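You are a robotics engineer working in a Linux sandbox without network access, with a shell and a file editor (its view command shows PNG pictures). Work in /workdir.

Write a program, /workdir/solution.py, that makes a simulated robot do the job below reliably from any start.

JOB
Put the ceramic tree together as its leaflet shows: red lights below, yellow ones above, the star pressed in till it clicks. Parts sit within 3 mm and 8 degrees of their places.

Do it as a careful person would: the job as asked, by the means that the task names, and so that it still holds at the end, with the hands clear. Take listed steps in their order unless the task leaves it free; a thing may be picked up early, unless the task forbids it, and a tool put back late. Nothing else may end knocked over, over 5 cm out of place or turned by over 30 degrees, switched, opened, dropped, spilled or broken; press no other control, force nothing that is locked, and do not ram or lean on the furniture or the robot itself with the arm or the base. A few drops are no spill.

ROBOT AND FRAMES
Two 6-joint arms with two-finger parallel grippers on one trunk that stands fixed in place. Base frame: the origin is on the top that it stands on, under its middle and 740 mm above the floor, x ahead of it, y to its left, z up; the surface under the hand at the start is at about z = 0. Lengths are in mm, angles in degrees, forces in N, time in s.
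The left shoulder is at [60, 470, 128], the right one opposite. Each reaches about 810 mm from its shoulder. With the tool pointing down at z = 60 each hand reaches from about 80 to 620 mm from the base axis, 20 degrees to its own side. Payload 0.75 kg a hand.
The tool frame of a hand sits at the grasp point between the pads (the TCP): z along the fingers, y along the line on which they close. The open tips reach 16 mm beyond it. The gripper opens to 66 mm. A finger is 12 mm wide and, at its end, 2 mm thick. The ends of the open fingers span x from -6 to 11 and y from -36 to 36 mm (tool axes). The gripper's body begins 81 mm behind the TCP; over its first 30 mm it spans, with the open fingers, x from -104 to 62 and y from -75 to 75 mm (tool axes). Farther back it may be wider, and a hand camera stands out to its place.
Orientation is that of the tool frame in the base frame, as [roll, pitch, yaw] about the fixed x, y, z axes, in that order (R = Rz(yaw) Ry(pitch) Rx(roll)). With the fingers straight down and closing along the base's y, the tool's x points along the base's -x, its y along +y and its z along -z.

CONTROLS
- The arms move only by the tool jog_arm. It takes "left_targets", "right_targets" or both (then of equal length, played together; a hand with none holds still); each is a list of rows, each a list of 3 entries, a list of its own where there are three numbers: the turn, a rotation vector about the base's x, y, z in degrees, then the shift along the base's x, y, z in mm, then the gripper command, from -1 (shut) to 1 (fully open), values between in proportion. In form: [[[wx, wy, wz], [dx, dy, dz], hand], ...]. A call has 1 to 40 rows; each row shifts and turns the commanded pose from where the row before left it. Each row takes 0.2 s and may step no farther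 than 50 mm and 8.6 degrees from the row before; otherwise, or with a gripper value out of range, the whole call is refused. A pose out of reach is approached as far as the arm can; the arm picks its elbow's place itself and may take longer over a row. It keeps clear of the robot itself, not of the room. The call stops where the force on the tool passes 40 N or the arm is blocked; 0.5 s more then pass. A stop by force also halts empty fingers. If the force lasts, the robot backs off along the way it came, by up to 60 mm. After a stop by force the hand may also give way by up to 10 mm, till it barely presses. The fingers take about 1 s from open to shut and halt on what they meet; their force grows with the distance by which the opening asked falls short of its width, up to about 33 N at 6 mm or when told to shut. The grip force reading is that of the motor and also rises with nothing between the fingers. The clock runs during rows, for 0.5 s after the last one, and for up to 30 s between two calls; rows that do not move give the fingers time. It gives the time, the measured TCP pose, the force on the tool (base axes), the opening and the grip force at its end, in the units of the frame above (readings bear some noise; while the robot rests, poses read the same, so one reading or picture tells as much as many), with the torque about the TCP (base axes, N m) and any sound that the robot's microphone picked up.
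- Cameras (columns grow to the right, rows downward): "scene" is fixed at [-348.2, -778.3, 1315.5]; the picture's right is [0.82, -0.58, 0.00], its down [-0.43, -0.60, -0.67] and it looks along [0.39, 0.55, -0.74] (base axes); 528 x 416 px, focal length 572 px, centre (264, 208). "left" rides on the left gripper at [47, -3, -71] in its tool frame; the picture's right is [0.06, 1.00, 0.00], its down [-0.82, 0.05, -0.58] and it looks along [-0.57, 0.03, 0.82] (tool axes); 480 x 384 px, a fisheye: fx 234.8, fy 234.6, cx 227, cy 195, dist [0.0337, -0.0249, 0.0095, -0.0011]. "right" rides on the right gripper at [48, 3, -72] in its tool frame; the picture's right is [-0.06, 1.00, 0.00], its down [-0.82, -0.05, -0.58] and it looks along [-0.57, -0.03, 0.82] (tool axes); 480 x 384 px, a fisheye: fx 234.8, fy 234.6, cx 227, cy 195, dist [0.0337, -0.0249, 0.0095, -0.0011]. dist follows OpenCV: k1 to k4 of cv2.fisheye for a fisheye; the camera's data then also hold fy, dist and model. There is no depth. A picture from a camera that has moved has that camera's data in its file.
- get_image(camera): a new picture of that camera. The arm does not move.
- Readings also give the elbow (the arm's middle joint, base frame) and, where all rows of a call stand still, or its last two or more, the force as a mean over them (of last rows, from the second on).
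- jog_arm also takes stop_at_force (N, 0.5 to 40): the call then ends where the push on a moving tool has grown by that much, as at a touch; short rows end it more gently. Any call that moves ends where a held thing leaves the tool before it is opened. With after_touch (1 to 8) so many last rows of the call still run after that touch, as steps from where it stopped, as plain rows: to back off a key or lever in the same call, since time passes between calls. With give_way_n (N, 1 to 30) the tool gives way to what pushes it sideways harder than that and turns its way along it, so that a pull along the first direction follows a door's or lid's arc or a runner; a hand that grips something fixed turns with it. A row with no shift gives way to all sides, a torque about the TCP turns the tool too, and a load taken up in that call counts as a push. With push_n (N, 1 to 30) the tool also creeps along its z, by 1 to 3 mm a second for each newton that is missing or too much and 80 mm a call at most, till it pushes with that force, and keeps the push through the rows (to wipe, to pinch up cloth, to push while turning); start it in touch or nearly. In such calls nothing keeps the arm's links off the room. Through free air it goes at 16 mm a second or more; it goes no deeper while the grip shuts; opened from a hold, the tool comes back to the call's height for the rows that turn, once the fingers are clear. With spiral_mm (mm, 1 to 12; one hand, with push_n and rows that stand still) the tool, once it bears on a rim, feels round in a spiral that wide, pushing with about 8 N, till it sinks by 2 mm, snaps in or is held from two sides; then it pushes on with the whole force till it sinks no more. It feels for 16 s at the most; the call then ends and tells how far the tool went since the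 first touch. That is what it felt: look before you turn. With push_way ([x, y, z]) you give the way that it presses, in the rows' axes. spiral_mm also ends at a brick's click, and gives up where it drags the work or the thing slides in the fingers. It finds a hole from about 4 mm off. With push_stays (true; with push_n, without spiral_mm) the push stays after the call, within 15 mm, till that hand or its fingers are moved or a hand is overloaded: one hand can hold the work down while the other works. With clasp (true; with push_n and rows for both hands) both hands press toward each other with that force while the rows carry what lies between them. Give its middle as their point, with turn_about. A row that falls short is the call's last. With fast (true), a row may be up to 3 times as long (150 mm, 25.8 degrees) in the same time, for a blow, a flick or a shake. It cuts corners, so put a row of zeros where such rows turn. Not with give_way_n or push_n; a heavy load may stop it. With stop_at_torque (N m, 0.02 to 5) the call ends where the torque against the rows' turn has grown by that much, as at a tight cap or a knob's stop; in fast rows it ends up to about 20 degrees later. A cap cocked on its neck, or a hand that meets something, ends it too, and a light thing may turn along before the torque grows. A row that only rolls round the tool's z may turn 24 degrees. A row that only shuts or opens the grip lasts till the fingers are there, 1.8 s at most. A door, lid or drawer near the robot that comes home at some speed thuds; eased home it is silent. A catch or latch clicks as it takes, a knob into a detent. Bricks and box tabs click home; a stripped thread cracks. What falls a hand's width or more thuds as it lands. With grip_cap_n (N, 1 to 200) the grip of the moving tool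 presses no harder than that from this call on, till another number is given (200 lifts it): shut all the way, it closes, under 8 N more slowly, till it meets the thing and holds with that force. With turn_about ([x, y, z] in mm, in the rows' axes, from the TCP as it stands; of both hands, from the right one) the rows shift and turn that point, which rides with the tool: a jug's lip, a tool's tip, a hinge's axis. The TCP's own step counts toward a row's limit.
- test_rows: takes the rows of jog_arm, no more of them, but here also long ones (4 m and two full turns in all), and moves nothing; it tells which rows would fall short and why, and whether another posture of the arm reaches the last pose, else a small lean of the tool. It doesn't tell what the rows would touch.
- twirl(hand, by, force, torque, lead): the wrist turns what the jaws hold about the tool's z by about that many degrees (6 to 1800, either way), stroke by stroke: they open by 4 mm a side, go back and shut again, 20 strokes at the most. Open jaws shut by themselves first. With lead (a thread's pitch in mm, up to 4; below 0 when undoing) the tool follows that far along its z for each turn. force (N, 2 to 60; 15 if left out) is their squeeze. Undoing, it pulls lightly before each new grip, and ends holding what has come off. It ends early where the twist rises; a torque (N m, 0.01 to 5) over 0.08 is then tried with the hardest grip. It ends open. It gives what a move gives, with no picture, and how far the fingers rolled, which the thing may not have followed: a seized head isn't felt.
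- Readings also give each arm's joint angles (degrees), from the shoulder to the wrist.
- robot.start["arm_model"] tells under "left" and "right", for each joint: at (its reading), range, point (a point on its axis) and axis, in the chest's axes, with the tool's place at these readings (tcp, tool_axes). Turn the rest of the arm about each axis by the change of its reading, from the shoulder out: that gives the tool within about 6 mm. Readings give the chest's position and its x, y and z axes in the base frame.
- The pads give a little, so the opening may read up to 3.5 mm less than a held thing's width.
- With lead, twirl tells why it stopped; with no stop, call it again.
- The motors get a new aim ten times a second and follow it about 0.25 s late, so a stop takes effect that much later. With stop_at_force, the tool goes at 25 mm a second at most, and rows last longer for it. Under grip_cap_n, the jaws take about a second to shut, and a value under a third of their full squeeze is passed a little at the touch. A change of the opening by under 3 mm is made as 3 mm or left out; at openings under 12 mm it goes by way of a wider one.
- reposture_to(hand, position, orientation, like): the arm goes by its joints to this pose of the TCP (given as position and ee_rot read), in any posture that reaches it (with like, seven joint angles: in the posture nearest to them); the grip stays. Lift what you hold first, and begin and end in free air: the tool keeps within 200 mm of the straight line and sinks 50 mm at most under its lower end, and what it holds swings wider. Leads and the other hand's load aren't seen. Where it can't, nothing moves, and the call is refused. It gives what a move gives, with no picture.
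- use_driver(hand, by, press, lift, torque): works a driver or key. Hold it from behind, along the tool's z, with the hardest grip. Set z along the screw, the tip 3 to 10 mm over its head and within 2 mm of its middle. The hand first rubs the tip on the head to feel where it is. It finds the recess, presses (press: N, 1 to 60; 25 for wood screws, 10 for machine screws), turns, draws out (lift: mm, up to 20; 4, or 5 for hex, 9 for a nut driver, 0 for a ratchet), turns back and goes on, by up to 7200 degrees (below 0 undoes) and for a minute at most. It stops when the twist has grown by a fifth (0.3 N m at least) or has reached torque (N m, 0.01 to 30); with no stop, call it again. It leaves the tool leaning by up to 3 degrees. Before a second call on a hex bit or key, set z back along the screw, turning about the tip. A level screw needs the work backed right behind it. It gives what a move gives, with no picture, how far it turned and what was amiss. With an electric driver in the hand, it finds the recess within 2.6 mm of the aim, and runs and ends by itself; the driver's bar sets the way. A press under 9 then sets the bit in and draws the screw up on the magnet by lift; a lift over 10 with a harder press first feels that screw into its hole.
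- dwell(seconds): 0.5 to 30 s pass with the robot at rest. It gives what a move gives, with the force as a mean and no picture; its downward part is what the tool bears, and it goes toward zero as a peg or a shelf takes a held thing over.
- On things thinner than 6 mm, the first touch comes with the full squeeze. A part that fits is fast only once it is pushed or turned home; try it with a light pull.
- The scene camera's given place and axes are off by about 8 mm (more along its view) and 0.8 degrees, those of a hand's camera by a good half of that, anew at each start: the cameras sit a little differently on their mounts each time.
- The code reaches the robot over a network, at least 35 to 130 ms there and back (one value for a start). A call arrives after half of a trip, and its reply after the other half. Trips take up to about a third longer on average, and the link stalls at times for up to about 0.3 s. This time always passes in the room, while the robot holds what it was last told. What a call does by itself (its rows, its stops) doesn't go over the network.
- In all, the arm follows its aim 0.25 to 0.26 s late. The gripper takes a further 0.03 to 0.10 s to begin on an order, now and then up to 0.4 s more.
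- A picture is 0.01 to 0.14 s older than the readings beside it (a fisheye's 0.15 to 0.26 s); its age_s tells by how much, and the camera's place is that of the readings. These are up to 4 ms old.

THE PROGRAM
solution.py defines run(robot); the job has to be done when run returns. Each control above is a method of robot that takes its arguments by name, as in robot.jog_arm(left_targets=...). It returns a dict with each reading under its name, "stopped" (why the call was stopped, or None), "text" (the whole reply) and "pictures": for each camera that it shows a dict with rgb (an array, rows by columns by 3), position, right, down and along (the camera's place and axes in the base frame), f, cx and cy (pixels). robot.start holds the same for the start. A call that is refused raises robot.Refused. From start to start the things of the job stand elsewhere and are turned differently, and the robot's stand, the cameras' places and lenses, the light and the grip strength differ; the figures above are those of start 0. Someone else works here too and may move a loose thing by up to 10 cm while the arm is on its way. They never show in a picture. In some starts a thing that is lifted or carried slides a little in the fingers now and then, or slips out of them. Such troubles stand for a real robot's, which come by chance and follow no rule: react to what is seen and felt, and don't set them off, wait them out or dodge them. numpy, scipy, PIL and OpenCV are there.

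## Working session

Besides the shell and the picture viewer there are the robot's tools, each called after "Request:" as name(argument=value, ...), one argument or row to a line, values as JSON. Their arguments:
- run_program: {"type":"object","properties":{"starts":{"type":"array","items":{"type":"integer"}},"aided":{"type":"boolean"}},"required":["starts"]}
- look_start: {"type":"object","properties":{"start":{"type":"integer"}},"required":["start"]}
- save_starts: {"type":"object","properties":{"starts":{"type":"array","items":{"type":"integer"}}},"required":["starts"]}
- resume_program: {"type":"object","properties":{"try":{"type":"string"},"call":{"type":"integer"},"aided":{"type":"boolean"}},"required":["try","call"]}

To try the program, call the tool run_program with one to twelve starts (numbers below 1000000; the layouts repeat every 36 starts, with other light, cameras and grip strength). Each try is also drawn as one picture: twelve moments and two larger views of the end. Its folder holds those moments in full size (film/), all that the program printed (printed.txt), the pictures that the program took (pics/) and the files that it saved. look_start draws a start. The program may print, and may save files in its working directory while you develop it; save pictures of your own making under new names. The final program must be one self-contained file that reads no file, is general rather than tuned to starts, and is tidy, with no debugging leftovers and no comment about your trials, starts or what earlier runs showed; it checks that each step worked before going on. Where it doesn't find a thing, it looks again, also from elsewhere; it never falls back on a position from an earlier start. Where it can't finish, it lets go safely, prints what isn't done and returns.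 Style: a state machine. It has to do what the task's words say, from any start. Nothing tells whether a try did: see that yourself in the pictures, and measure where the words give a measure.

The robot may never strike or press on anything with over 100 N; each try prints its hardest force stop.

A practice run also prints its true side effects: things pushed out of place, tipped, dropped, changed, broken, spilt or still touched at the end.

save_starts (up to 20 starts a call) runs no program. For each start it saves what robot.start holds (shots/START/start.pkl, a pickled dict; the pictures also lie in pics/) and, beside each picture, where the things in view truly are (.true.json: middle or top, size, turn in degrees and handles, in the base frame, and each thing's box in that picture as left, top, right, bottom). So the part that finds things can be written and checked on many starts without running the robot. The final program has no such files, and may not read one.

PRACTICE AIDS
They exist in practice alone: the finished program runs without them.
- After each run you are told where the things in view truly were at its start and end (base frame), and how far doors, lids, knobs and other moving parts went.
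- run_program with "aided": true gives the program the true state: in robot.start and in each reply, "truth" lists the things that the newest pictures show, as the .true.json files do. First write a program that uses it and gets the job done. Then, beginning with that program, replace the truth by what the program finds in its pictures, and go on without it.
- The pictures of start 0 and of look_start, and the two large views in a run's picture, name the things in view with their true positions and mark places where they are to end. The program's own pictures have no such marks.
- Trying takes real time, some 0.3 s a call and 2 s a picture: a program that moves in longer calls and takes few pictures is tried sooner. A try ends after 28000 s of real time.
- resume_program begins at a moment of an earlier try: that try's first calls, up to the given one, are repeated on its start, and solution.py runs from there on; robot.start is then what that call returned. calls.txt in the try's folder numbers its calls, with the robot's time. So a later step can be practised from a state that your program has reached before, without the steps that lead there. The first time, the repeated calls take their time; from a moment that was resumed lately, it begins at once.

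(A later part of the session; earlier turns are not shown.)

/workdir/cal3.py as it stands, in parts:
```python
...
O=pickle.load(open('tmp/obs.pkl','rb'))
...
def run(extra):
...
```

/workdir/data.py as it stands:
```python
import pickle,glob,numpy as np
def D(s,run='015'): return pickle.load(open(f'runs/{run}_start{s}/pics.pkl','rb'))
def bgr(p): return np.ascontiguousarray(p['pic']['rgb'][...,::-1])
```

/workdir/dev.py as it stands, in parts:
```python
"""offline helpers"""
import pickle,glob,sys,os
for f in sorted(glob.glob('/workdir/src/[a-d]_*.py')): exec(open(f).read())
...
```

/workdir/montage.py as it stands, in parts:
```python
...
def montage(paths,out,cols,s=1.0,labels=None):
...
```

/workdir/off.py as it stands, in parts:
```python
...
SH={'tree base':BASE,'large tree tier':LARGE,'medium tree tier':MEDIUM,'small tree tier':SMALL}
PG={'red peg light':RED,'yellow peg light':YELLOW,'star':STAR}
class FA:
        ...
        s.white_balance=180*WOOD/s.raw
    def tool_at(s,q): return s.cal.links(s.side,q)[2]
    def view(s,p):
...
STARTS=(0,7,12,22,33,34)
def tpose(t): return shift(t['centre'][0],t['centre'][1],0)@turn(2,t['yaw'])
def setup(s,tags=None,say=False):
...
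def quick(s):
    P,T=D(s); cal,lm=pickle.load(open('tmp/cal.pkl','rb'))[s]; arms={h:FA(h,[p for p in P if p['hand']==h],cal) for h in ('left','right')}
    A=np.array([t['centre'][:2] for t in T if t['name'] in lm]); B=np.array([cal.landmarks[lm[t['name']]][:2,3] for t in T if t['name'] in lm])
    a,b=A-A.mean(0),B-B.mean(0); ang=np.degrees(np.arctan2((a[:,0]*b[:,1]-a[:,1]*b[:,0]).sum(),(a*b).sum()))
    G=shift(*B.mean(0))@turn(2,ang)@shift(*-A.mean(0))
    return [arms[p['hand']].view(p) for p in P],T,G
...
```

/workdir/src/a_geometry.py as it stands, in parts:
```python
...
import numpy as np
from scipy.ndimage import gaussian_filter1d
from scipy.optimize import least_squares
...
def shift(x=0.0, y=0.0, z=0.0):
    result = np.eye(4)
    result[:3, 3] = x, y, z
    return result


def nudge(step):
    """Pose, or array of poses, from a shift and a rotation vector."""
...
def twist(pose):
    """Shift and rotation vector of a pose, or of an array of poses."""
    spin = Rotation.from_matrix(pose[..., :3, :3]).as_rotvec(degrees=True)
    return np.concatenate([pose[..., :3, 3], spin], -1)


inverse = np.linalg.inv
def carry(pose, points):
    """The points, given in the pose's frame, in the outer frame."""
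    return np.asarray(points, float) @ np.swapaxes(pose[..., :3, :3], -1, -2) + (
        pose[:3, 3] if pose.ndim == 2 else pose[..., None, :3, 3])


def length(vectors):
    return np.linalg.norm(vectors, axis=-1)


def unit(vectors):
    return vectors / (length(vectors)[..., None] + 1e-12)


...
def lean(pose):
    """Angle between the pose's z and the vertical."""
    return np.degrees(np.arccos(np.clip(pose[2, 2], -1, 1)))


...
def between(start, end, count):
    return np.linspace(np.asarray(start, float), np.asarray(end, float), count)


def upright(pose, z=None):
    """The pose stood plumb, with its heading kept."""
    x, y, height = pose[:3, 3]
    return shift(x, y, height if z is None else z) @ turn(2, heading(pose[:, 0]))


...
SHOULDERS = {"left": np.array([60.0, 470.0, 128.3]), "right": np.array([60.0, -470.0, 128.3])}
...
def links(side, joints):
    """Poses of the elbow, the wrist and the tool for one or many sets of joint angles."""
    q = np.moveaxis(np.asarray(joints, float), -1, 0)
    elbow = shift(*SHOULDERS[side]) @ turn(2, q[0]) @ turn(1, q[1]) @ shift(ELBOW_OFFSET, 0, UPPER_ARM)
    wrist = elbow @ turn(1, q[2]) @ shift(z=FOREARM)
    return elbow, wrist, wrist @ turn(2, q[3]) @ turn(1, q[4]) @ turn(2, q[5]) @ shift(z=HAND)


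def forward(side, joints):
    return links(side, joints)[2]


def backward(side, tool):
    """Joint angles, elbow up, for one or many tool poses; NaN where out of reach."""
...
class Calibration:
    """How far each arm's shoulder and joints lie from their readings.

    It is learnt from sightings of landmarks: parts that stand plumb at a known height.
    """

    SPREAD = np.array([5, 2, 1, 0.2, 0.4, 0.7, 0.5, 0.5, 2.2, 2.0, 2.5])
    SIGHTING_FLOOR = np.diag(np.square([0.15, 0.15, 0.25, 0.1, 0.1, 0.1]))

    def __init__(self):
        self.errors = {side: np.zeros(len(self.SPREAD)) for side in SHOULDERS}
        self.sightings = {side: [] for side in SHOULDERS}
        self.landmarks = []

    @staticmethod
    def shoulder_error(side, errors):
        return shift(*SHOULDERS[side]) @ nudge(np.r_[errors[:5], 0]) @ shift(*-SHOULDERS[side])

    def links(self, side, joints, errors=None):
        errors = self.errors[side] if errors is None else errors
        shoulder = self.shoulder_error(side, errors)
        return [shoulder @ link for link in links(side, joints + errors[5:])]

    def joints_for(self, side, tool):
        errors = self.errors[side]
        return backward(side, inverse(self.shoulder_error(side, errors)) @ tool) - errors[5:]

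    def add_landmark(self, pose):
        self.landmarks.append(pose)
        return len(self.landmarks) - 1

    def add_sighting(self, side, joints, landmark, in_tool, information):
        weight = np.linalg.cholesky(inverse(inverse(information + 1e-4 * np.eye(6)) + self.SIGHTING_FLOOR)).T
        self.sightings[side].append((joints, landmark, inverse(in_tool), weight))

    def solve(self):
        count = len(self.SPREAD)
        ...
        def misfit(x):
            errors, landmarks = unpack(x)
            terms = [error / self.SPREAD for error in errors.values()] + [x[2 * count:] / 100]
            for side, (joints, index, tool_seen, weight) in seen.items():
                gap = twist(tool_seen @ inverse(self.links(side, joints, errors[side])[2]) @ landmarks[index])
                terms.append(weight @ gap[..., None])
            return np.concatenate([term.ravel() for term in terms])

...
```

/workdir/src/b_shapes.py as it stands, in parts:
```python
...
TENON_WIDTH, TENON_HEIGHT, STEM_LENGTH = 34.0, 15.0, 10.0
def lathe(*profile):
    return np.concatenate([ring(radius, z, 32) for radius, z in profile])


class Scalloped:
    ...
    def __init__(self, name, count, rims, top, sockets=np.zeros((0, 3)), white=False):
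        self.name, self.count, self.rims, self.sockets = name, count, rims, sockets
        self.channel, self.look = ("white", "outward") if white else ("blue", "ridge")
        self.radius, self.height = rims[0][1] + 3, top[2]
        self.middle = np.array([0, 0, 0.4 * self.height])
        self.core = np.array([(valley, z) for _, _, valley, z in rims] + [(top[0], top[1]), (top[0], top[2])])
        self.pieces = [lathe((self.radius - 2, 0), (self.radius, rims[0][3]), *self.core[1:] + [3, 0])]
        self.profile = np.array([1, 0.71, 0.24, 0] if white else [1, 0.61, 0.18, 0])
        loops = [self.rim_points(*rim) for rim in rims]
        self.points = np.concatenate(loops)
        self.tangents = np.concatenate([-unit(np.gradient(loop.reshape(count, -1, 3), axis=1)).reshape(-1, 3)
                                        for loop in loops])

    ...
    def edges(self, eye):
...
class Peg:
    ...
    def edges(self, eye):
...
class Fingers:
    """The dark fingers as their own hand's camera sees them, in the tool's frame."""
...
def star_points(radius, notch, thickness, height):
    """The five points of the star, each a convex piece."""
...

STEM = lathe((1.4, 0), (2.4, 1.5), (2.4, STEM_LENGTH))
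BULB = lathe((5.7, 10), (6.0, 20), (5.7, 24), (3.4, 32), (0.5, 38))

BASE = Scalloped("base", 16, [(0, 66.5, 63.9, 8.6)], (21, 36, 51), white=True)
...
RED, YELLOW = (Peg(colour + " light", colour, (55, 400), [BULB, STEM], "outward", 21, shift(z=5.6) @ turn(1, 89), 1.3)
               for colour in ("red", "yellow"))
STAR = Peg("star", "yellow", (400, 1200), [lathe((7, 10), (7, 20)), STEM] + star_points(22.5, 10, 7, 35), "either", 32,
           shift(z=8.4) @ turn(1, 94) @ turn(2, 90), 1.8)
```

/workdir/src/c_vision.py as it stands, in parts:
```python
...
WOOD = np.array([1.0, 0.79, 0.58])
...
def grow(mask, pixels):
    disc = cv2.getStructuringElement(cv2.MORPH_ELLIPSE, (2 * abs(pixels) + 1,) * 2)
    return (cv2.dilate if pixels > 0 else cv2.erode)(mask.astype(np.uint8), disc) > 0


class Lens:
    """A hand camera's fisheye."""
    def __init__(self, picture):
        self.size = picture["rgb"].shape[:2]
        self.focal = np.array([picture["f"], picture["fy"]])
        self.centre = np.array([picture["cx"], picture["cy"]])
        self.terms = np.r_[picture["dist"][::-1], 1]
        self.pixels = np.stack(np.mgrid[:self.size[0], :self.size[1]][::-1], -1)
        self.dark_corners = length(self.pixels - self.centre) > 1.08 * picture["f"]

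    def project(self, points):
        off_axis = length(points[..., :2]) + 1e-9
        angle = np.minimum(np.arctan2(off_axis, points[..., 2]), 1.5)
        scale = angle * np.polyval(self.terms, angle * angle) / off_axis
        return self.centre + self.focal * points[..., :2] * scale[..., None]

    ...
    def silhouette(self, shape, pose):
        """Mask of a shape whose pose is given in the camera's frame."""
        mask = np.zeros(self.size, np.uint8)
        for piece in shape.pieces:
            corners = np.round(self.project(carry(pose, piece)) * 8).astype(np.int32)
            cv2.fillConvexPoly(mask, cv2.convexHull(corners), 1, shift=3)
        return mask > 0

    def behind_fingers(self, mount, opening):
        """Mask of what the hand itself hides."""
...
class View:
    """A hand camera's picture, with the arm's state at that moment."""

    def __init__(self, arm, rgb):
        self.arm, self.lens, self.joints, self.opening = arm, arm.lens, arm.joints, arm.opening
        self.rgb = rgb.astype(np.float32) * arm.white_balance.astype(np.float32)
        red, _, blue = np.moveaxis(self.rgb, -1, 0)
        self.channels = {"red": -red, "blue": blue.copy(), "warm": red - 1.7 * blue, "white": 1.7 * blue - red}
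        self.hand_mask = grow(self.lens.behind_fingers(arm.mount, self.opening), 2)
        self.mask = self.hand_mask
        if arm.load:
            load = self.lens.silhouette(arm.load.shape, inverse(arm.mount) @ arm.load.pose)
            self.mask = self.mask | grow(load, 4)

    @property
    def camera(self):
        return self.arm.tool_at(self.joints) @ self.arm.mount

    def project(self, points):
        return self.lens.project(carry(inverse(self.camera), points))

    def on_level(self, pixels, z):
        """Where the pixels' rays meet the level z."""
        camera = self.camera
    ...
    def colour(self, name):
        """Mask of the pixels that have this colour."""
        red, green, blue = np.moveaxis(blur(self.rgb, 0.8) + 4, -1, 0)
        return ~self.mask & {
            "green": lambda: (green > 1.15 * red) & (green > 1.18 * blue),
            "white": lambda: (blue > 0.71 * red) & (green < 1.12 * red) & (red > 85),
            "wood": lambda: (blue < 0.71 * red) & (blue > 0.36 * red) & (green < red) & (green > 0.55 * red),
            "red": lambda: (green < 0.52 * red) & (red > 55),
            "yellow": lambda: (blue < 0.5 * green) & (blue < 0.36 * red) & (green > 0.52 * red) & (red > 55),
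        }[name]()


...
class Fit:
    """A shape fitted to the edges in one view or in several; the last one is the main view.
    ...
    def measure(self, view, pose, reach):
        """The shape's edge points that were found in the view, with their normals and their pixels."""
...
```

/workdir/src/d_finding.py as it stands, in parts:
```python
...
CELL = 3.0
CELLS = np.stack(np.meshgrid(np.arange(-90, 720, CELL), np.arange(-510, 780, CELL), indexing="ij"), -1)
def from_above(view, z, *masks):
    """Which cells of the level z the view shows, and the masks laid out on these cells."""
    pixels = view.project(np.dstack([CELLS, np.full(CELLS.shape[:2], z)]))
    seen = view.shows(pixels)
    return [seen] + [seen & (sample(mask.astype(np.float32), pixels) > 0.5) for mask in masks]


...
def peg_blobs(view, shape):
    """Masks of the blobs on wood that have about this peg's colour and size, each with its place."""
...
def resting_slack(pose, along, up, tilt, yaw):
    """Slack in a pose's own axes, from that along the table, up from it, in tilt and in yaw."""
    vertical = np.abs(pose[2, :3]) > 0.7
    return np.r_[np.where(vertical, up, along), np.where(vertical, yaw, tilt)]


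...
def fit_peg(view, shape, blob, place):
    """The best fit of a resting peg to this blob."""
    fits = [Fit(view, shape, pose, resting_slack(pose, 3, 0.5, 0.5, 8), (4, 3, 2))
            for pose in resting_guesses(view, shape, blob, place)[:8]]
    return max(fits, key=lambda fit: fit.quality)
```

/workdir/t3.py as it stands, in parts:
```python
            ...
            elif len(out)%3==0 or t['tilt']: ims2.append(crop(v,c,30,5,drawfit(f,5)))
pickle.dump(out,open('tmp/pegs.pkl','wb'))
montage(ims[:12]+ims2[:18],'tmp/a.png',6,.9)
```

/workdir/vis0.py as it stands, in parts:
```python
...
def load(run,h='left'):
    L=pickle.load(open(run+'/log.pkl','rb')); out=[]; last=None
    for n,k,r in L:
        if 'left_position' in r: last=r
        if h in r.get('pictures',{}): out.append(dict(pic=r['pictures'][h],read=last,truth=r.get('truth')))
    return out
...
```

View /workdir/tmp/a.png

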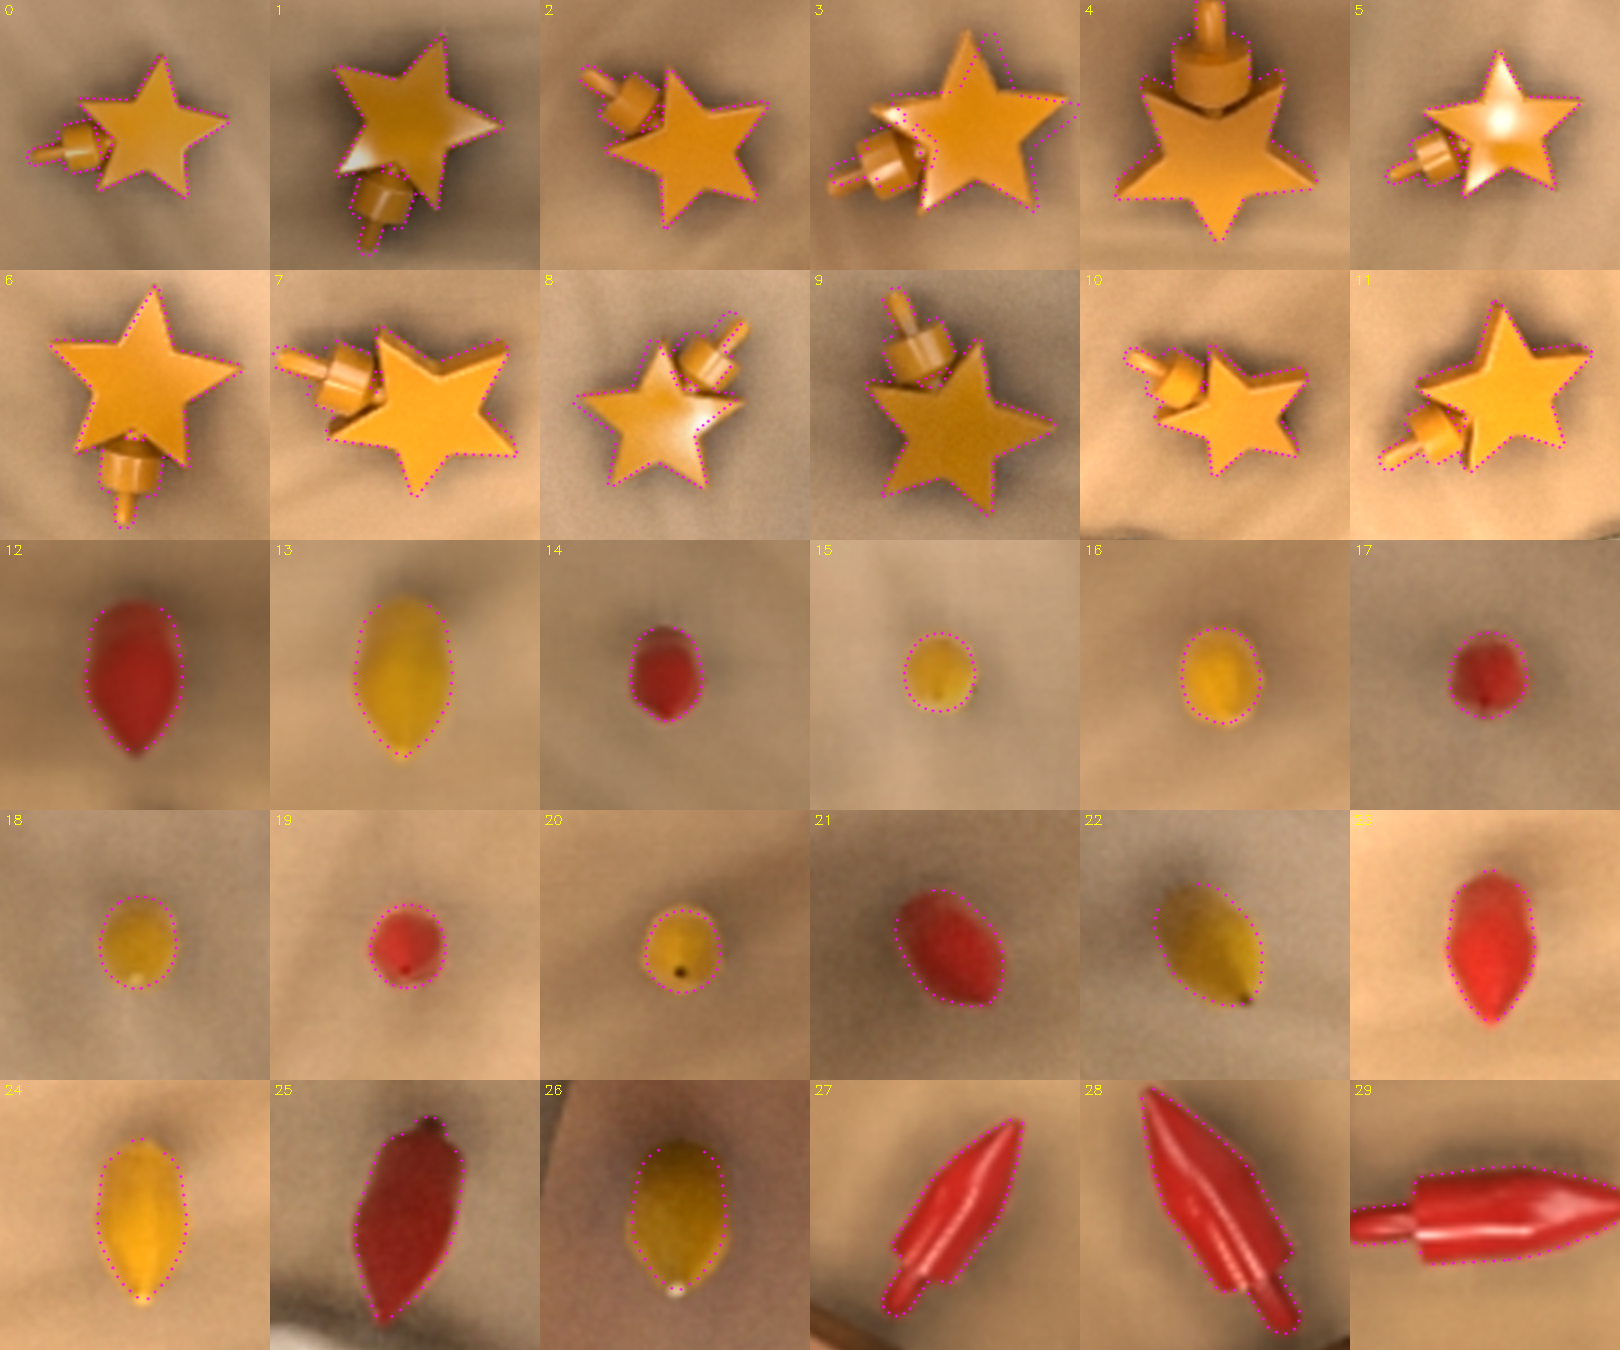

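```bash
cd /workdir; cat > ba2.py <<'EOF'
from off import *
from scipy.spatial import cKDTree
out=pickle.load(open('tmp/pegs.pkl','rb')); VV={s:quick(s)[0] for s in STARTS}
def light(p,sp=1.3):
    return Peg('l','red',None,[lathe((p[0],p[5]),(p[1],17),(p[2],22),(p[3],26),(p[4],32),(.6,p[6])),lathe((1.2,0),(p[7],1.5),(p[7],10.5))],'outward',21,None,sp)
def star(p,sp=1.8):
    return Peg('s','y',None,[lathe((p[4],p[5]),(p[4],p[6])),lathe((1.2,0),(p[7],1.5),(p[7],10.5))]+star_points(*p[:4]),'either',32,None,sp)
for mk,par,sel in ((light,np.array([5.3,5.6,6,5.4,3.4,10,38,2.4]),'light'),(star,np.array([22.5,10,6.5,35,6.6,10,19,2.4]),'star')):
    G={}
    for s,i,n,P in out:
        if sel in n: G.setdefault((s,n,VV[s][i].arm.side),[]).append((VV[s][i],P))
    G=[[[v for v,_ in g],g[0][1] if len(g)<3 or sel=='light' else g[0][1]] for g in G.values()]; par=np.r_[par,0,0]; p0=par.copy()
    for it in range(6):
        sh=mk(par); H=np.diag(1/np.square([1]*8+[1,1])); g=H@(par-p0); E=[]; zs=[]; qs=[]
        dense=[mk(par+d,.5) for d in .05*np.eye(11,10,-1)]
        for grp in G:
            vs,P=grp; f=Fit(vs,sh,P,resting_slack(P,3,3,.3 if lean(P)<45 else 1,8),(4,3,2) if it<2 else (2,)); P=grp[1]=f.pose; qs.append(f.quality)
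            if lean(P)<45: P=grp[1]=upright(P)
            zs.append(np.r_[carry(P,sh.middle)[2]-(21 if lean(P)<45 else 0),lean(P)])
            if f.quality<.6: continue
            A=[];B=[];e=[]
            for v in vs:
                C=inverse(v.camera)@P; pts,N,Tg=f.measure(v,C,2); eye=inverse(C)[:3,3]
                def err(k):
                    q,t=dense[k].edges(eye); u=v.lens.project(carry(C,q)); n=unit(v.lens.project(carry(C,q+.1*t))-u)[:,::-1]*[1,-1]; j=cKDTree(u).query(Tg)[1]
                    return ((u[j]-Tg)*n[j]).sum(1)
                e0=err(0); a=np.stack([np.clip(err(k)-e0,-.3,.3)/.05 for k in range(1,9)],1)
                A.append(np.c_[a,N]); e.append(e0+N@par[8:]); u0=v.lens.project(carry(C,pts))
                B.append(np.stack([((v.lens.project(carry(C@nudge(.01*d),pts))-u0)*N).sum(1)/.01 for d in np.eye(6)],1))
            A,B,e=map(np.concatenate,(A,B,e)); w=1/(1+(e/.4)**2)/.5**2; E.append(e)
            S=np.linalg.inv(B.T*w@B+np.diag(1/resting_slack(P,3,3,.3 if lean(P)<45 else 1,8)**2)); AB=A.T*w@B
            H=H+A.T*w@A-AB@S@AB.T; g=g+A.T*w@e-AB@S@(B.T*w@e)
        par=par-np.linalg.solve(H,g); print(sel,par,np.median(np.abs(np.concatenate(E))).round(3),np.percentile(qs,[10,50]))
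    print(np.array(zs).T)
EOF
time python ba2.py
```

```text
light [ 5.39  5.6   5.92  5.33  3.39  9.88 38.13  2.42 -0.17 -0.14] 0.325 [0.79 0.89]
light [ 5.42  5.6   5.88  5.3   3.41  9.81 38.22  2.43 -0.24 -0.23] 0.313 [0.8  0.95]
light [ 5.44  5.6   5.86  5.27  3.39  9.79 38.31  2.44 -0.28 -0.28] 0.342 [0.84 0.95]
light [ 5.45  5.6   5.85  5.27  3.41  9.79 38.34  2.43 -0.31 -0.3 ] 0.355 [0.85 1.  ]
light [ 5.46  5.6   5.85  5.26  3.4   9.76 38.35  2.43 -0.32 -0.31] 0.369 [0.84 0.97]
light [ 5.46  5.6   5.85  5.25  3.4   9.75 38.42  2.43 -0.33 -0.32] 0.382 [0.84 0.96]
[[-3.14 -3.   -3.35 -4.18 -2.29 -1.89 -2.08 -1.38 -1.28 -2.46 -3.18 -1.97 -1.98 -2.63  3.69  3.61 -2.43  4.81 -2.98 -2.09 -3.08  5.07 -2.04]
 [ 0.    0.    0.    0.    0.    0.    0.    0.    0.    0.    0.    0.    0.    0.    0.   89.09  0.   89.21  0.    0.    0.   91.04  0.  ]]
star [22.54 10.06  6.56 34.78  6.58 10.22 18.74  2.44 -0.09 -0.23] 0.393 [0.68 0.88]
star [22.55 10.09  6.59 34.58  6.57 10.26 18.53  2.48 -0.11 -0.38] 0.353 [0.72 0.92]
star [22.54 10.13  6.57 34.44  6.56 10.24 18.37  2.5  -0.11 -0.48] 0.398 [0.72 0.92]
star [22.52 10.16  6.56 34.36  6.56 10.22 18.27  2.5  -0.1  -0.54] 0.421 [0.7  0.93]
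star [22.52 10.17  6.55 34.31  6.55 10.21 18.19  2.5  -0.09 -0.58] 0.441 [0.71 0.93]
star [22.51 10.18  6.56 34.29  6.55 10.2  18.12  2.5  -0.09 -0.6 ] 0.459 [0.72 0.92]
[[ 5.19  4.61  3.6   3.91  4.08  4.36  5.31]
 [92.11 94.44 93.77 93.23 93.72 95.08 92.43]]
real	0m10.721s
user	0m9.439s
sys	0m1.480s
```

```bash
cd /workdir; cat > t3.py <<'EOF'
from off import *
out=pickle.load(open('tmp/pegs.pkl','rb')); VV={s:quick(s)[0] for s in STARTS}
R=[]
for s,i,n,P in out:
    if n!='red light': continue
    v=VV[s][i]; r=[]
    for ch in (v.channels['warm'],-v.rgb[...,1],-v.rgb[...,2]):
        v.channels['warm']=np.ascontiguousarray(ch); f=Fit(v,RED,P,resting_slack(P,3,.01,.01,.01),(3,2)); r.append(v.project(carry(f.pose,RED.middle)))
    R.append(np.r_[r[1]-r[0],r[2]-r[0]])
print(np.mean(R,0),np.std(R,0))
# triangulate the centre of silhouettes with pixel offsets
G={}
for s,i,n,P in out:
    if 'light' in n and lean(P)<45: G.setdefault((s,n,VV[s][i].arm.side),[]).append((VV[s][i],P))
VV={s:quick(s)[0] for s in STARTS}
rows=[]
for k,g in G.items():
    if len(g)<3 or k==(22,'yellow light','right'): continue
    rows.append([(v,v.project(carry(P,[0,0,21])),carry(P,[0,0,21])) for v,P in g])
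def f(x,mode):
    r=[]
    for j,g in enumerate(rows):
        for v,u,p in g:
            X=np.r_[g[0][2][:2]+x[6+2*j:8+2*j],21+x[0]]
            r.append(v.lens.project(carry(inverse(v.arm.tool_at(v.joints)@shift(x[3],x[4],x[5])@v.arm.mount),X))+x[1:3]-u)
    return np.r_[np.concatenate(r),x[:6]*mode]
for m in ([0,99,99,99,99,99],[0,0,0,99,99,99],[0,99,99,0,0,99],[0,0,0,0,0,99]):
    r=least_squares(f,np.zeros(6+2*len(rows)),args=(np.array(m),)); print(r.x[:6],np.sqrt(np.mean(r.fun**2)))
EOF
python t3.py
```

```text
[ 0.01 -0.13 -0.01 -0.12] [0.16 0.17 0.15 0.13]
[-2.11 -0.   -0.   -0.    0.   -0.  ] 0.39750054608251356
[-1.47 -0.32 -0.55  0.    0.    0.  ] 0.30919071660625536
[-1.26  0.   -0.   -0.42  0.18  0.  ] 0.3107931323099949
[-1.67  0.09 -0.93  0.32  0.28  0.  ] 0.30650929349209827
```

```bash
cd /workdir; sed -i 's/self.centre = np.array(\[picture\["cx"\], picture\["cy"\]\])/self.centre = np.array([picture["cx"], picture["cy"]]) - 0.5/' src/c_vision.py
python - <<'EOF'
s=open('/workdir/src/b_shapes.py').read()
s=s.replace("BULB = lathe((5.7, 10), (6.0, 20), (5.7, 24), (3.4, 32), (0.5, 38))","BULB = lathe((5.45, 10), (5.6, 17), (5.85, 22), (5.25, 26), (3.4, 32), (0.6, 38.2))")
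s=s.replace("lathe((7, 10), (7, 20)), STEM] + star_points(22.5, 10, 7, 35)","lathe((6.55, 10), (6.55, 18.2)), STEM] + star_points(22.5, 10.2, 6.5, 34.3)")
s=s.replace("STEM = lathe((1.4, 0), (2.4, 1.5), (2.4, STEM_LENGTH))","STEM = lathe((1.2, 0), (2.45, 1.5), (2.45, STEM_LENGTH + 0.5))")
open('/workdir/src/b_shapes.py','w').write(s)
EOF
cat > chain.py <<'EOF'
from off import *
ALL={}; O=[]; out=[]
for s in STARTS:
    V,T,c2,l2=setup(s); ALL[s]=(c2,l2)
pickle.dump(ALL,open('tmp/cal.pkl','wb'))
for s in STARTS:
    V,T,G=quick(s)
    for i,v in enumerate(V):
        for t in T:
            if t['name'] in SH and v.p['tag'] in ('survey',t['name']):
                sh=SH[t['name']]; f=Fit(v,sh,G@tpose(t),(9,9,9,5,5,5),(4,3,2,2))
                if f.quality>.8 and f.share_seen>.6: O.append(dict(s=s,h=v.arm.side,i=i,name=t['name'],t=t,q=v.joints,C=f.in_camera,info=f.information,mount=v.arm.mount,qprev=v.joints,mid=sh.middle,count=sh.count,e=np.zeros(6),tag=v.p['tag']))
        if v.p['tag'] in PG:
            t=v.p['target']; sh=PG[t['name']]; c=carry(G,t['centre']); B=[b for b in peg_blobs(v,sh) if length(b[1][:2]-c[:2])<25]
            if B: out.append((s,i,sh.name,fit_peg(v,sh,*B[0]).pose))
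pickle.dump(O,open('tmp/obs.pkl','wb')); pickle.dump(out,open('tmp/pegs.pkl','wb'))
import cal3
p,e=cal3.run(['base'])
for k in ('sc','z','mg'): print(k,p[k])
print(p['mo'].std(0),p['base'].mean(0),p['base'].std(0),p['dq'].mean(0),p['dq'].std(0))
EOF
python chain.py; python t3.py; python ba2.py | tail -11
```

```text
far tree base
far tree base
['base'] cost 966.0 mad [0.15 0.17 0.23 0.18 0.12 0.07]
sc [-0.   -0.07 -0.06  0.1 ]
z [0.09 0.45 0.13 0.24]
mg [-0.3   0.16 -0.43 -0.   -0.04  0.03]
[0.11 0.16 0.1  0.06 0.05 0.01] [-1.85 -0.21 -0.3  -0.    0.14  0.  ] [4.19 1.48 0.43 0.13 0.34 0.01] [ 0.02 -0.21  0.18  0.1  -0.92  0.09] [0.58 0.38 0.36 1.89 1.25 2.12]
[-0.   -0.08 -0.01 -0.08] [0.16 0.17 0.15 0.16]
[-2.53 -0.   -0.   -0.    0.   -0.  ] 0.39121134688584946
[-1.87 -0.29 -0.56  0.    0.    0.  ] 0.3093685347307834
[-1.65  0.   -0.   -0.43  0.16  0.  ] 0.310926470722555
[-2.03  0.11 -0.87  0.26  0.27  0.  ] 0.30706992553228185
light [ 5.45  5.6   5.85  5.25  3.4   9.72 38.46  2.44 -0.26 -0.28] 0.347 [0.86 0.97]
[[-3.24 -3.09 -3.31 -4.1  -2.31 -1.81 -2.08 -1.38 -1.27 -1.73 -2.8  -2.07 -1.92 -2.77  3.72  3.63 -2.27  4.94 -2.91 -2.09 -3.05  5.03 -2.26]
 [ 0.    0.    0.    0.    0.    0.    0.    0.    0.    0.    0.    0.    0.    0.    0.   89.11  0.   89.17  0.    0.    0.   91.05  0.  ]]
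star [22.54 10.06  6.56 34.75  6.58 10.23 18.69  2.45 -0.06 -0.2 ] 0.381 [0.69 0.88]
star [22.56 10.1   6.58 34.57  6.58 10.25 18.49  2.49 -0.07 -0.34] 0.347 [0.73 0.92]
star [22.55 10.14  6.57 34.44  6.57 10.23 18.35  2.5  -0.05 -0.43] 0.371 [0.73 0.92]
star [22.53 10.16  6.57 34.38  6.57 10.23 18.28  2.51 -0.04 -0.49] 0.402 [0.73 0.93]
star [22.52 10.17  6.58 34.34  6.56 10.21 18.23  2.51 -0.04 -0.52] 0.425 [0.73 0.93]
star [22.51 10.18  6.59 34.29  6.56 10.2  18.17  2.51 -0.03 -0.54] 0.431 [0.74 0.93]
[[ 5.22  4.55  3.68  4.14  3.99  4.27  5.28]
 [92.1  94.52 93.66 93.1  93.72 95.05 92.47]]
```

```bash
cd /workdir; python - <<'EOF'
s=open('src/a_geometry.py').read()
s=s.replace('''    """How far each arm's shoulder and joints lie from their readings.''','''    """How far each arm's shoulder (five values), joints (six) and fingers (five) lie from their readings.''')
s=s.replace("SPREAD = np.array([5, 2, 1, 0.2, 0.4, 0.7, 0.5, 0.5, 2.2, 2.0, 2.5])","SPREAD = np.array([5, 2, 1, 0.2, 0.4, 0.7, 0.5, 0.5, 2.2, 2.0, 2.5, 0.35, 0.25, 0.4, 0.07, 0.07])")
a=s.index("    @staticmethod\n    def shoulder_error"); b=s.index("    def add_landmark")
s=s[:a]+'''    @staticmethod
    def end_errors(side, errors):
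        shoulder = shift(*SHOULDERS[side]) @ nudge(np.r_[errors[:5], 0]) @ shift(*-SHOULDERS[side])
        return shoulder, nudge(np.r_[errors[11:], 0])

    def tool_at(self, side, joints, errors=None):
        errors = self.errors[side] if errors is None else errors
        shoulder, fingers = self.end_errors(side, errors)
        return shoulder @ forward(side, joints + errors[5:11]) @ fingers

    def joints_for(self, side, tool):
        shoulder, fingers = self.end_errors(side, self.errors[side])
        return backward(side, inverse(shoulder) @ tool @ inverse(fingers)) - self.errors[side][5:11]

'''+s[b:]
s=s.replace("inverse(self.links(side, joints, errors[side])[2])","inverse(self.tool_at(side, joints, errors[side]))")
open('src/a_geometry.py','w').write(s)

s=open('src/c_vision.py').read()
a=s.index("    def __init__(self, arm, rgb):"); b=s.index("    @property\n    def camera")
s=s[:a]+'''    def __init__(self, arm, raw):
        self.arm, self.lens, self.joints, self.opening, self.raw = arm, arm.lens, arm.joints, arm.opening, raw
        self.develop()

    def develop(self):
        """Balance the colours, and mask the hand and its load."""
        arm = self.arm
        self.rgb = (self.raw * arm.white_balance).astype(np.float32)
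        red, _, blue = np.moveaxis(self.rgb, -1, 0)
        self.channels = {"red": -red, "blue": blue.copy(), "warm": red - 1.7 * blue, "white": 1.7 * blue - red}
        self.mask = self.hand_mask = grow(self.lens.behind_fingers(arm.mount, self.opening), 2)
        if arm.load:
            load = self.lens.silhouette(arm.load.shape, inverse(arm.mount) @ arm.load.in_hand)
            self.mask = self.mask | grow(load, 3)

'''+s[b:]
s=s.replace('''            "red": lambda''','''            "table": lambda: (blue < 0.68 * red) & (blue > 0.46 * red) & (green < 0.9 * red) & (green > 0.735 * red),
            "timber": lambda: (blue < 0.6 * red) & (blue > 0.3 * red) & (green < 0.735 * red),
            "red": lambda''',1)
open('src/c_vision.py','w').write(s)

s=open('src/b_shapes.py').read()
s=s.replace("self.pieces = [lathe((self.radius - 2, 0), (self.radius, rims[0][3]), *self.core[1:] + [3, 0])]",
"outline = np.r_[[(self.radius - 2, 0), (self.radius, rims[0][3])], self.core[1:] + [3, 0]]\n        self.pieces = [lathe(lower, upper) for lower, upper in zip(outline, outline[1:])]")
open('src/b_shapes.py','w').write(s)
s=open('src/d_finding.py').read()
s=s.replace("resting_slack(pose, 3, 0.5, 0.5, 8), (4, 3, 2))","resting_slack(pose, 3, 0.5, 0.5, 8), (7, 5, 3, 2))")
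open('src/d_finding.py','w').write(s)
s=open('off.py').read().replace("s.cal.links(s.side,q)[2]","s.cal.tool_at(s.side,q)")
open('off.py','w').write(s)
EOF
sed -i "s#\[a-d\]_#[a-h]_#" dev.py
cat > src/e_arm.py <<'EOF'


# --------------------------------------------------------------------------------------- arm

class Trouble(Exception):
    """A step has not gone as planned."""


def read_pose(reply, side):
    pose = shift(*reply[side + "_position"])
    pose[:3, :3] = Rotation.from_euler("xyz", reply[side + "_ee_rot"], degrees=True).as_matrix()
    return pose


def paced(side, corners):
    """Joint angles, one set for each row, along the straight legs between these sets; slow at both ends."""
    dense = np.concatenate([between(a, b, 12) for a, b in zip(corners, corners[1:])])
    tools = forward(side, dense)
    strides = np.c_[length(np.diff(tools[:, :3, 3], axis=0)) / 30,
                    length(twist(tools[1:] @ inverse(tools[:-1]))[:, 3:]) / 6, np.abs(np.diff(dense, axis=0)) / 6]
    progress = np.r_[0, np.cumsum(strides.max(1) + 1e-9)]
    times = np.linspace(0, 1, int(1.6 * progress[-1]) + 2)[1:]
    marks = progress[-1] * (times - 0.6 * np.sin(2 * np.pi * times) / (2 * np.pi))
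    return np.stack([np.interp(marks, progress, angles) for angles in dense.T], -1)


class Arm:
    """One arm with its gripper and its camera."""

    PLAY = np.array([0.12, 0.45, 0.3, 0.14, 0.1, 0.1])  # how far each joint trails its command
    FULL_OPENING = 66.0

    def __init__(self, robot, side, calibration):
        self.robot, self.side, self.calibration = robot, side, calibration
        self.load, self.grip, self.play = None, 1.0, np.zeros(6)
        self.take_reading(robot.start)
        picture = robot.start["pictures"][side]
        camera = shift(*picture["position"])
        camera[:3, :3] = Rotation.from_matrix(np.c_[picture["right"], picture["down"], picture["along"]]).as_matrix()
        self.lens, self.white_balance = Lens(picture), np.ones(3)
        self.mount = inverse(read_pose(robot.start, side)) @ camera

    def take_reading(self, reply):
        self.reply = reply
        self.joints = backward(self.side, read_pose(reply, self.side))
        self.opening = reply[self.side + "_opening"]

    def tool_at(self, joints):
        return self.calibration.tool_at(self.side, joints)

    def joints_for(self, tool):
        return self.calibration.joints_for(self.side, tool)

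    @property
    def tool(self):
        return self.tool_at(self.joints)

    def look(self):
        return View(self, self.robot.get_image(camera=self.side)["pictures"][self.side]["rgb"])

    def adjust_camera(self, views):
        """Find the camera's true seat from the fingers in these views, and its colour cast from the table."""
        wood = np.concatenate([view.raw[:150][~view.mask[:150]] for view in views]) + 1.0
        wood = wood[wood[:, 0] > 60]
        blueness = wood[:, 2] / wood[:, 0]
        self.white_balance = 180 * WOOD / np.median(wood[blueness < np.percentile(blueness, 70)], 0)
        fits = [Fit(view, Fingers(view.opening), np.eye(4), (4, 4, 6, 0.4, 0.4, 0.4), (24, 16, 10, 6, 3, 2), True)
                for view in views]
        self.mount = inverse(max(fits, key=lambda fit: fit.quality).in_camera)
        for view in views:
            view.develop()

    def still(self, count):
        return [[[0, 0, 0], [0, 0, 0], self.grip]] * count

    def jog(self, rows, **options):
        self.take_reading(self.robot.jog_arm(**{self.side + "_targets": rows}, **options))
        return self.reply

    def set_opening(self, width):
        self.grip = float(np.clip(2 * width / self.FULL_OPENING - 1, -1, 1))
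        self.jog(self.still(3))

    def follow(self, path):
        """Move through these joint angles, one set for each row, making up for the joints' play."""
        start, play, rows = self.joints, self.play, []
        command = forward(self.side, start + play)
        for joints, step in zip(path, np.diff(np.r_[[start], path], axis=0)):
            play = np.where(np.abs(step) > 0.04, np.sign(step) * self.PLAY, play)
            aim = forward(self.side, joints + play)
            spin, move = twist(aim @ inverse(command))[3:].round(1), (aim - command)[:3, 3].round(1)
            rows.append([spin.tolist(), move.tolist(), self.grip])
            command = np.c_[(nudge(np.r_[0, 0, 0, spin]) @ command)[:, :3], command[:, 3] + np.r_[move, 0]]
        rows += self.still(2)
        for first in range(0, len(rows), 40):
            stopped = self.jog(rows[first:first + 40])["stopped"]
            if stopped:
                self.play = np.zeros(6)
                raise Trouble(f"the {self.side} arm stopped: {stopped}")
        trailing = np.clip(np.nan_to_num(backward(self.side, command) - self.joints), -self.PLAY, self.PLAY)
        self.play = np.where(np.abs(self.joints - start) > 3, play, trailing)

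    def slide(self, tool):
        """Move the tool straight to this pose."""
        start = self.tool
        gap = twist(inverse(start) @ tool)
        corners = self.joints_for(start @ nudge(between(np.zeros(6), gap, 2 + int(length(gap[:3]) / 15))))
        if np.isnan(corners).any():
            raise Trouble(f"the {self.side} arm cannot reach that far")
        self.follow(paced(self.side, corners))

    def settle(self, tool, point=np.zeros(3), across=0.6, up=1.2, tries=6):
        """Slide to the pose and correct till this point of the tool is that near to its place."""
        for _ in range(tries):
            self.slide(tool)
            error = carry(self.tool, point) - carry(tool, point)
            if length(error[:2]) < across and abs(error[2]) < up:
                return
        if length(error) > 3 + across + up:
            raise Trouble(f"the {self.side} arm falls short by {length(error):.0f} mm")
EOF
cat > src/f_room.py <<'EOF'


# -------------------------------------------------------------------------------------- room

FINGERTIPS = np.array([4.5, 0.0, 16.0])  # the middle between the fingertips, in the tool's frame


class Part:
    """A part of the tree, and what is known about it."""

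    def __init__(self, shape, pose):
        self.shape, self.pose = shape, pose
        self.in_hand = None  # its pose in the tool's frame while it is held
        self.landmark = None  # its number in the calibration while it is not moved
        self.squared = False  # whether its pose tells which way its tenon faces
        self.mounted = shape is BASE

    @property
    def middle(self):
        return carry(self.pose, self.shape.middle)


def cell_of(points):
    index = np.round((points[..., :2] - CELLS[0, 0]) / CELL).astype(int)
    return np.clip(index, 0, np.array(CELLS.shape[:2]) - 1)


def footprint(points):
    cells = np.zeros(CELLS.shape[:2], np.uint8)
    return cv2.fillConvexPoly(cells, cv2.convexHull(cell_of(points)[:, ::-1].astype(np.int32)), 1) > 0


class Room:
    """The parts, and the heights of everything else around them."""

    TIMBER_HEIGHT, CLUTTER_HEIGHT, LEAFLET_SLOPE, LEAFLET_HEIGHT = 18, 60, 2.0, 280

    def __init__(self):
        self.parts = []
        self.bare, self.timber = np.zeros((2,) + CELLS.shape[:2], bool)

    def part(self, shape):
        return next((part for part in self.parts if part.shape is shape), None)

    def note_table(self, view):
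        near = length(CELLS - view.camera[:2, 3]) < 1.3 * view.camera[2, 3]
        _, table, timber = from_above(view, 0, grow(view.colour("table"), -1), view.colour("timber"))
        self.bare |= near & grow(grow(table, -2), 2)
        self.timber |= near & timber

    def heights(self, without=None):
        """For every cell, the height of what stands on it."""
        x, y = np.moveaxis(CELLS, -1, 0)
        standing = [part for part in self.parts if part.in_hand is None]
        free = self.bare.copy()
        for part in standing:
            outline = footprint(carry(part.pose, np.concatenate(part.shape.pieces)))
            free |= grow(outline, 4 if isinstance(part.shape, Peg) else 3)
        free = grow(grow(free, 3), -3)
        heights = np.where(free, 0, np.where(grow(self.timber, 3), self.TIMBER_HEIGHT, self.CLUTTER_HEIGHT))
        far_edge = median_filter(np.where(free, x, 470).max(0), 21)
        heights = np.maximum(heights, np.minimum(self.LEAFLET_SLOPE * (x - far_edge), self.LEAFLET_HEIGHT))
        left_edge = np.median(np.where(free, y, 615).max(1)[(x[:, 0] > 150) & (x[:, 0] < 400)])
        heights[(y > left_edge + 10) | (length(CELLS) < 30)] = 1000
        for shoulder in SHOULDERS.values():
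            heights[length(CELLS - shoulder[:2]) < 50] = 160
        for part in standing:
            for piece in part.shape.pieces if part is not without else []:
                corners = carry(part.pose, piece)
                heights = np.maximum(heights, footprint(corners) * corners[:, 2].max())
        return heights.astype(np.float32)
EOF
sed -i 's/from scipy.ndimage import gaussian_filter1d/from scipy.ndimage import gaussian_filter1d, median_filter/; /^from scipy.optimize/d' src/a_geometry.py; sed -i 's/^import pickle,glob,sys,os/import pickle,glob,sys,os\nfrom scipy.optimize import least_squares/' dev.py
python chain.py; python t3.py
cat > t4.py <<'EOF'
from off import *
def showmap(H,room=None):
    im=cv2.applyColorMap(np.clip(np.sqrt(np.maximum(H,0))*15,0,255).astype(np.uint8),cv2.COLORMAP_TURBO)[::-1,::-1]; return np.ascontiguousarray(im)
ims=[]
for s in STARTS:
    V,T,G=quick(s); r=Room()
    for v in V:
        if v.p['tag'] in ('survey','start'):
            r.note_table(v)
            for sh in (RED,YELLOW,STAR):
                for b,pl in peg_blobs(v,sh):
                    if not any(length(p.middle-pl)<20 and p.shape is sh for p in r.parts): r.parts.append(Part(sh,shift(pl[0],pl[1],0) if sh is not STAR else shift(pl[0]-30,pl[1])@sh.lying))
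    print(s,[(p.shape.name[0],*p.middle[:2].round().astype(int).tolist()) for p in r.parts if not any(t['name'] in PG and PG[t['name']] is p.shape and length(carry(G,t['centre'])-p.middle)<20 for t in T)],'missing',[(t['name'][0],t['centre']) for t in T if t['name'] in PG and not any(PG[t['name']] is p.shape and length(carry(G,t['centre'])-p.middle)<20 for p in r.parts)])
    for t in T:
        if t['name'] in SH: r.parts.append(Part(SH[t['name']],G@tpose(t)))
    ims.append(showmap(r.heights()))
montage(ims,'tmp/a.png',3,1.25)
EOF
python t4.py
```

```text
far tree base
['base'] cost 967.0 mad [0.15 0.17 0.23 0.18 0.12 0.07]
sc [-0.   -0.07 -0.06  0.1 ]
z [0.09 0.45 0.14 0.24]
mg [-0.3   0.16 -0.43 -0.   -0.04  0.03]
[0.11 0.16 0.1  0.06 0.05 0.01] [-1.85 -0.22 -0.3  -0.    0.14  0.  ] [4.19 1.49 0.44 0.13 0.34 0.01] [ 0.02 -0.21  0.18  0.1  -0.92  0.09] [0.58 0.38 0.36 1.89 1.25 2.12]
[ 0.   -0.09 -0.   -0.09] [0.16 0.18 0.15 0.17]
[-2.06 -0.   -0.   -0.    0.   -0.  ] 0.3495844618128206
[-1.96 -0.06 -0.09  0.   -0.    0.  ] 0.34702329805230403
[-1.88 -0.   -0.   -0.08  0.02  0.  ] 0.34772599459270326
[-2.28 -0.9  -0.54  0.4  -0.49  0.  ] 0.3418645126441189
0 [('y', 351, -390), ('y', 462, -452), ('y', 228, -153), ('y', 239, -456)] missing []
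7 [('y', 475, -500)] missing [('r', [130.0, 24.0, 19.0]), ('y', [185.0, 38.0, 19.0])]
12 [('y', 296, -565), ('y', 309, -449), ('y', 358, -400), ('y', 471, -465), ('s', 317, -717), ('s', 436, -720), ('s', 463, -806), ('y', 173, 8), ('y', 245, -460)] missing [('y', [146.0, 99.0, 19.0])]
22 [('s', 225, -138)] missing [('r', [143.0, 169.0, 19.0]), ('y', [141.0, 94.0, 19.0])]
33 [('y', 307, -444), ('y', 418, -512), ('y', 433, -125)] missing [('r', [134.0, -138.0, 19.0]), ('y', [166.0, 18.0, 19.0])]
34 [('y', 364, -188), ('y', 356, -493), ('s', 403, -562), ('y', 468, -559)] missing [('y', [177.0, -204.0, 19.0]), ('y', [361.0, -202.0, 6.0]), ('s', [124.0, -13.0, 6.0])]
```

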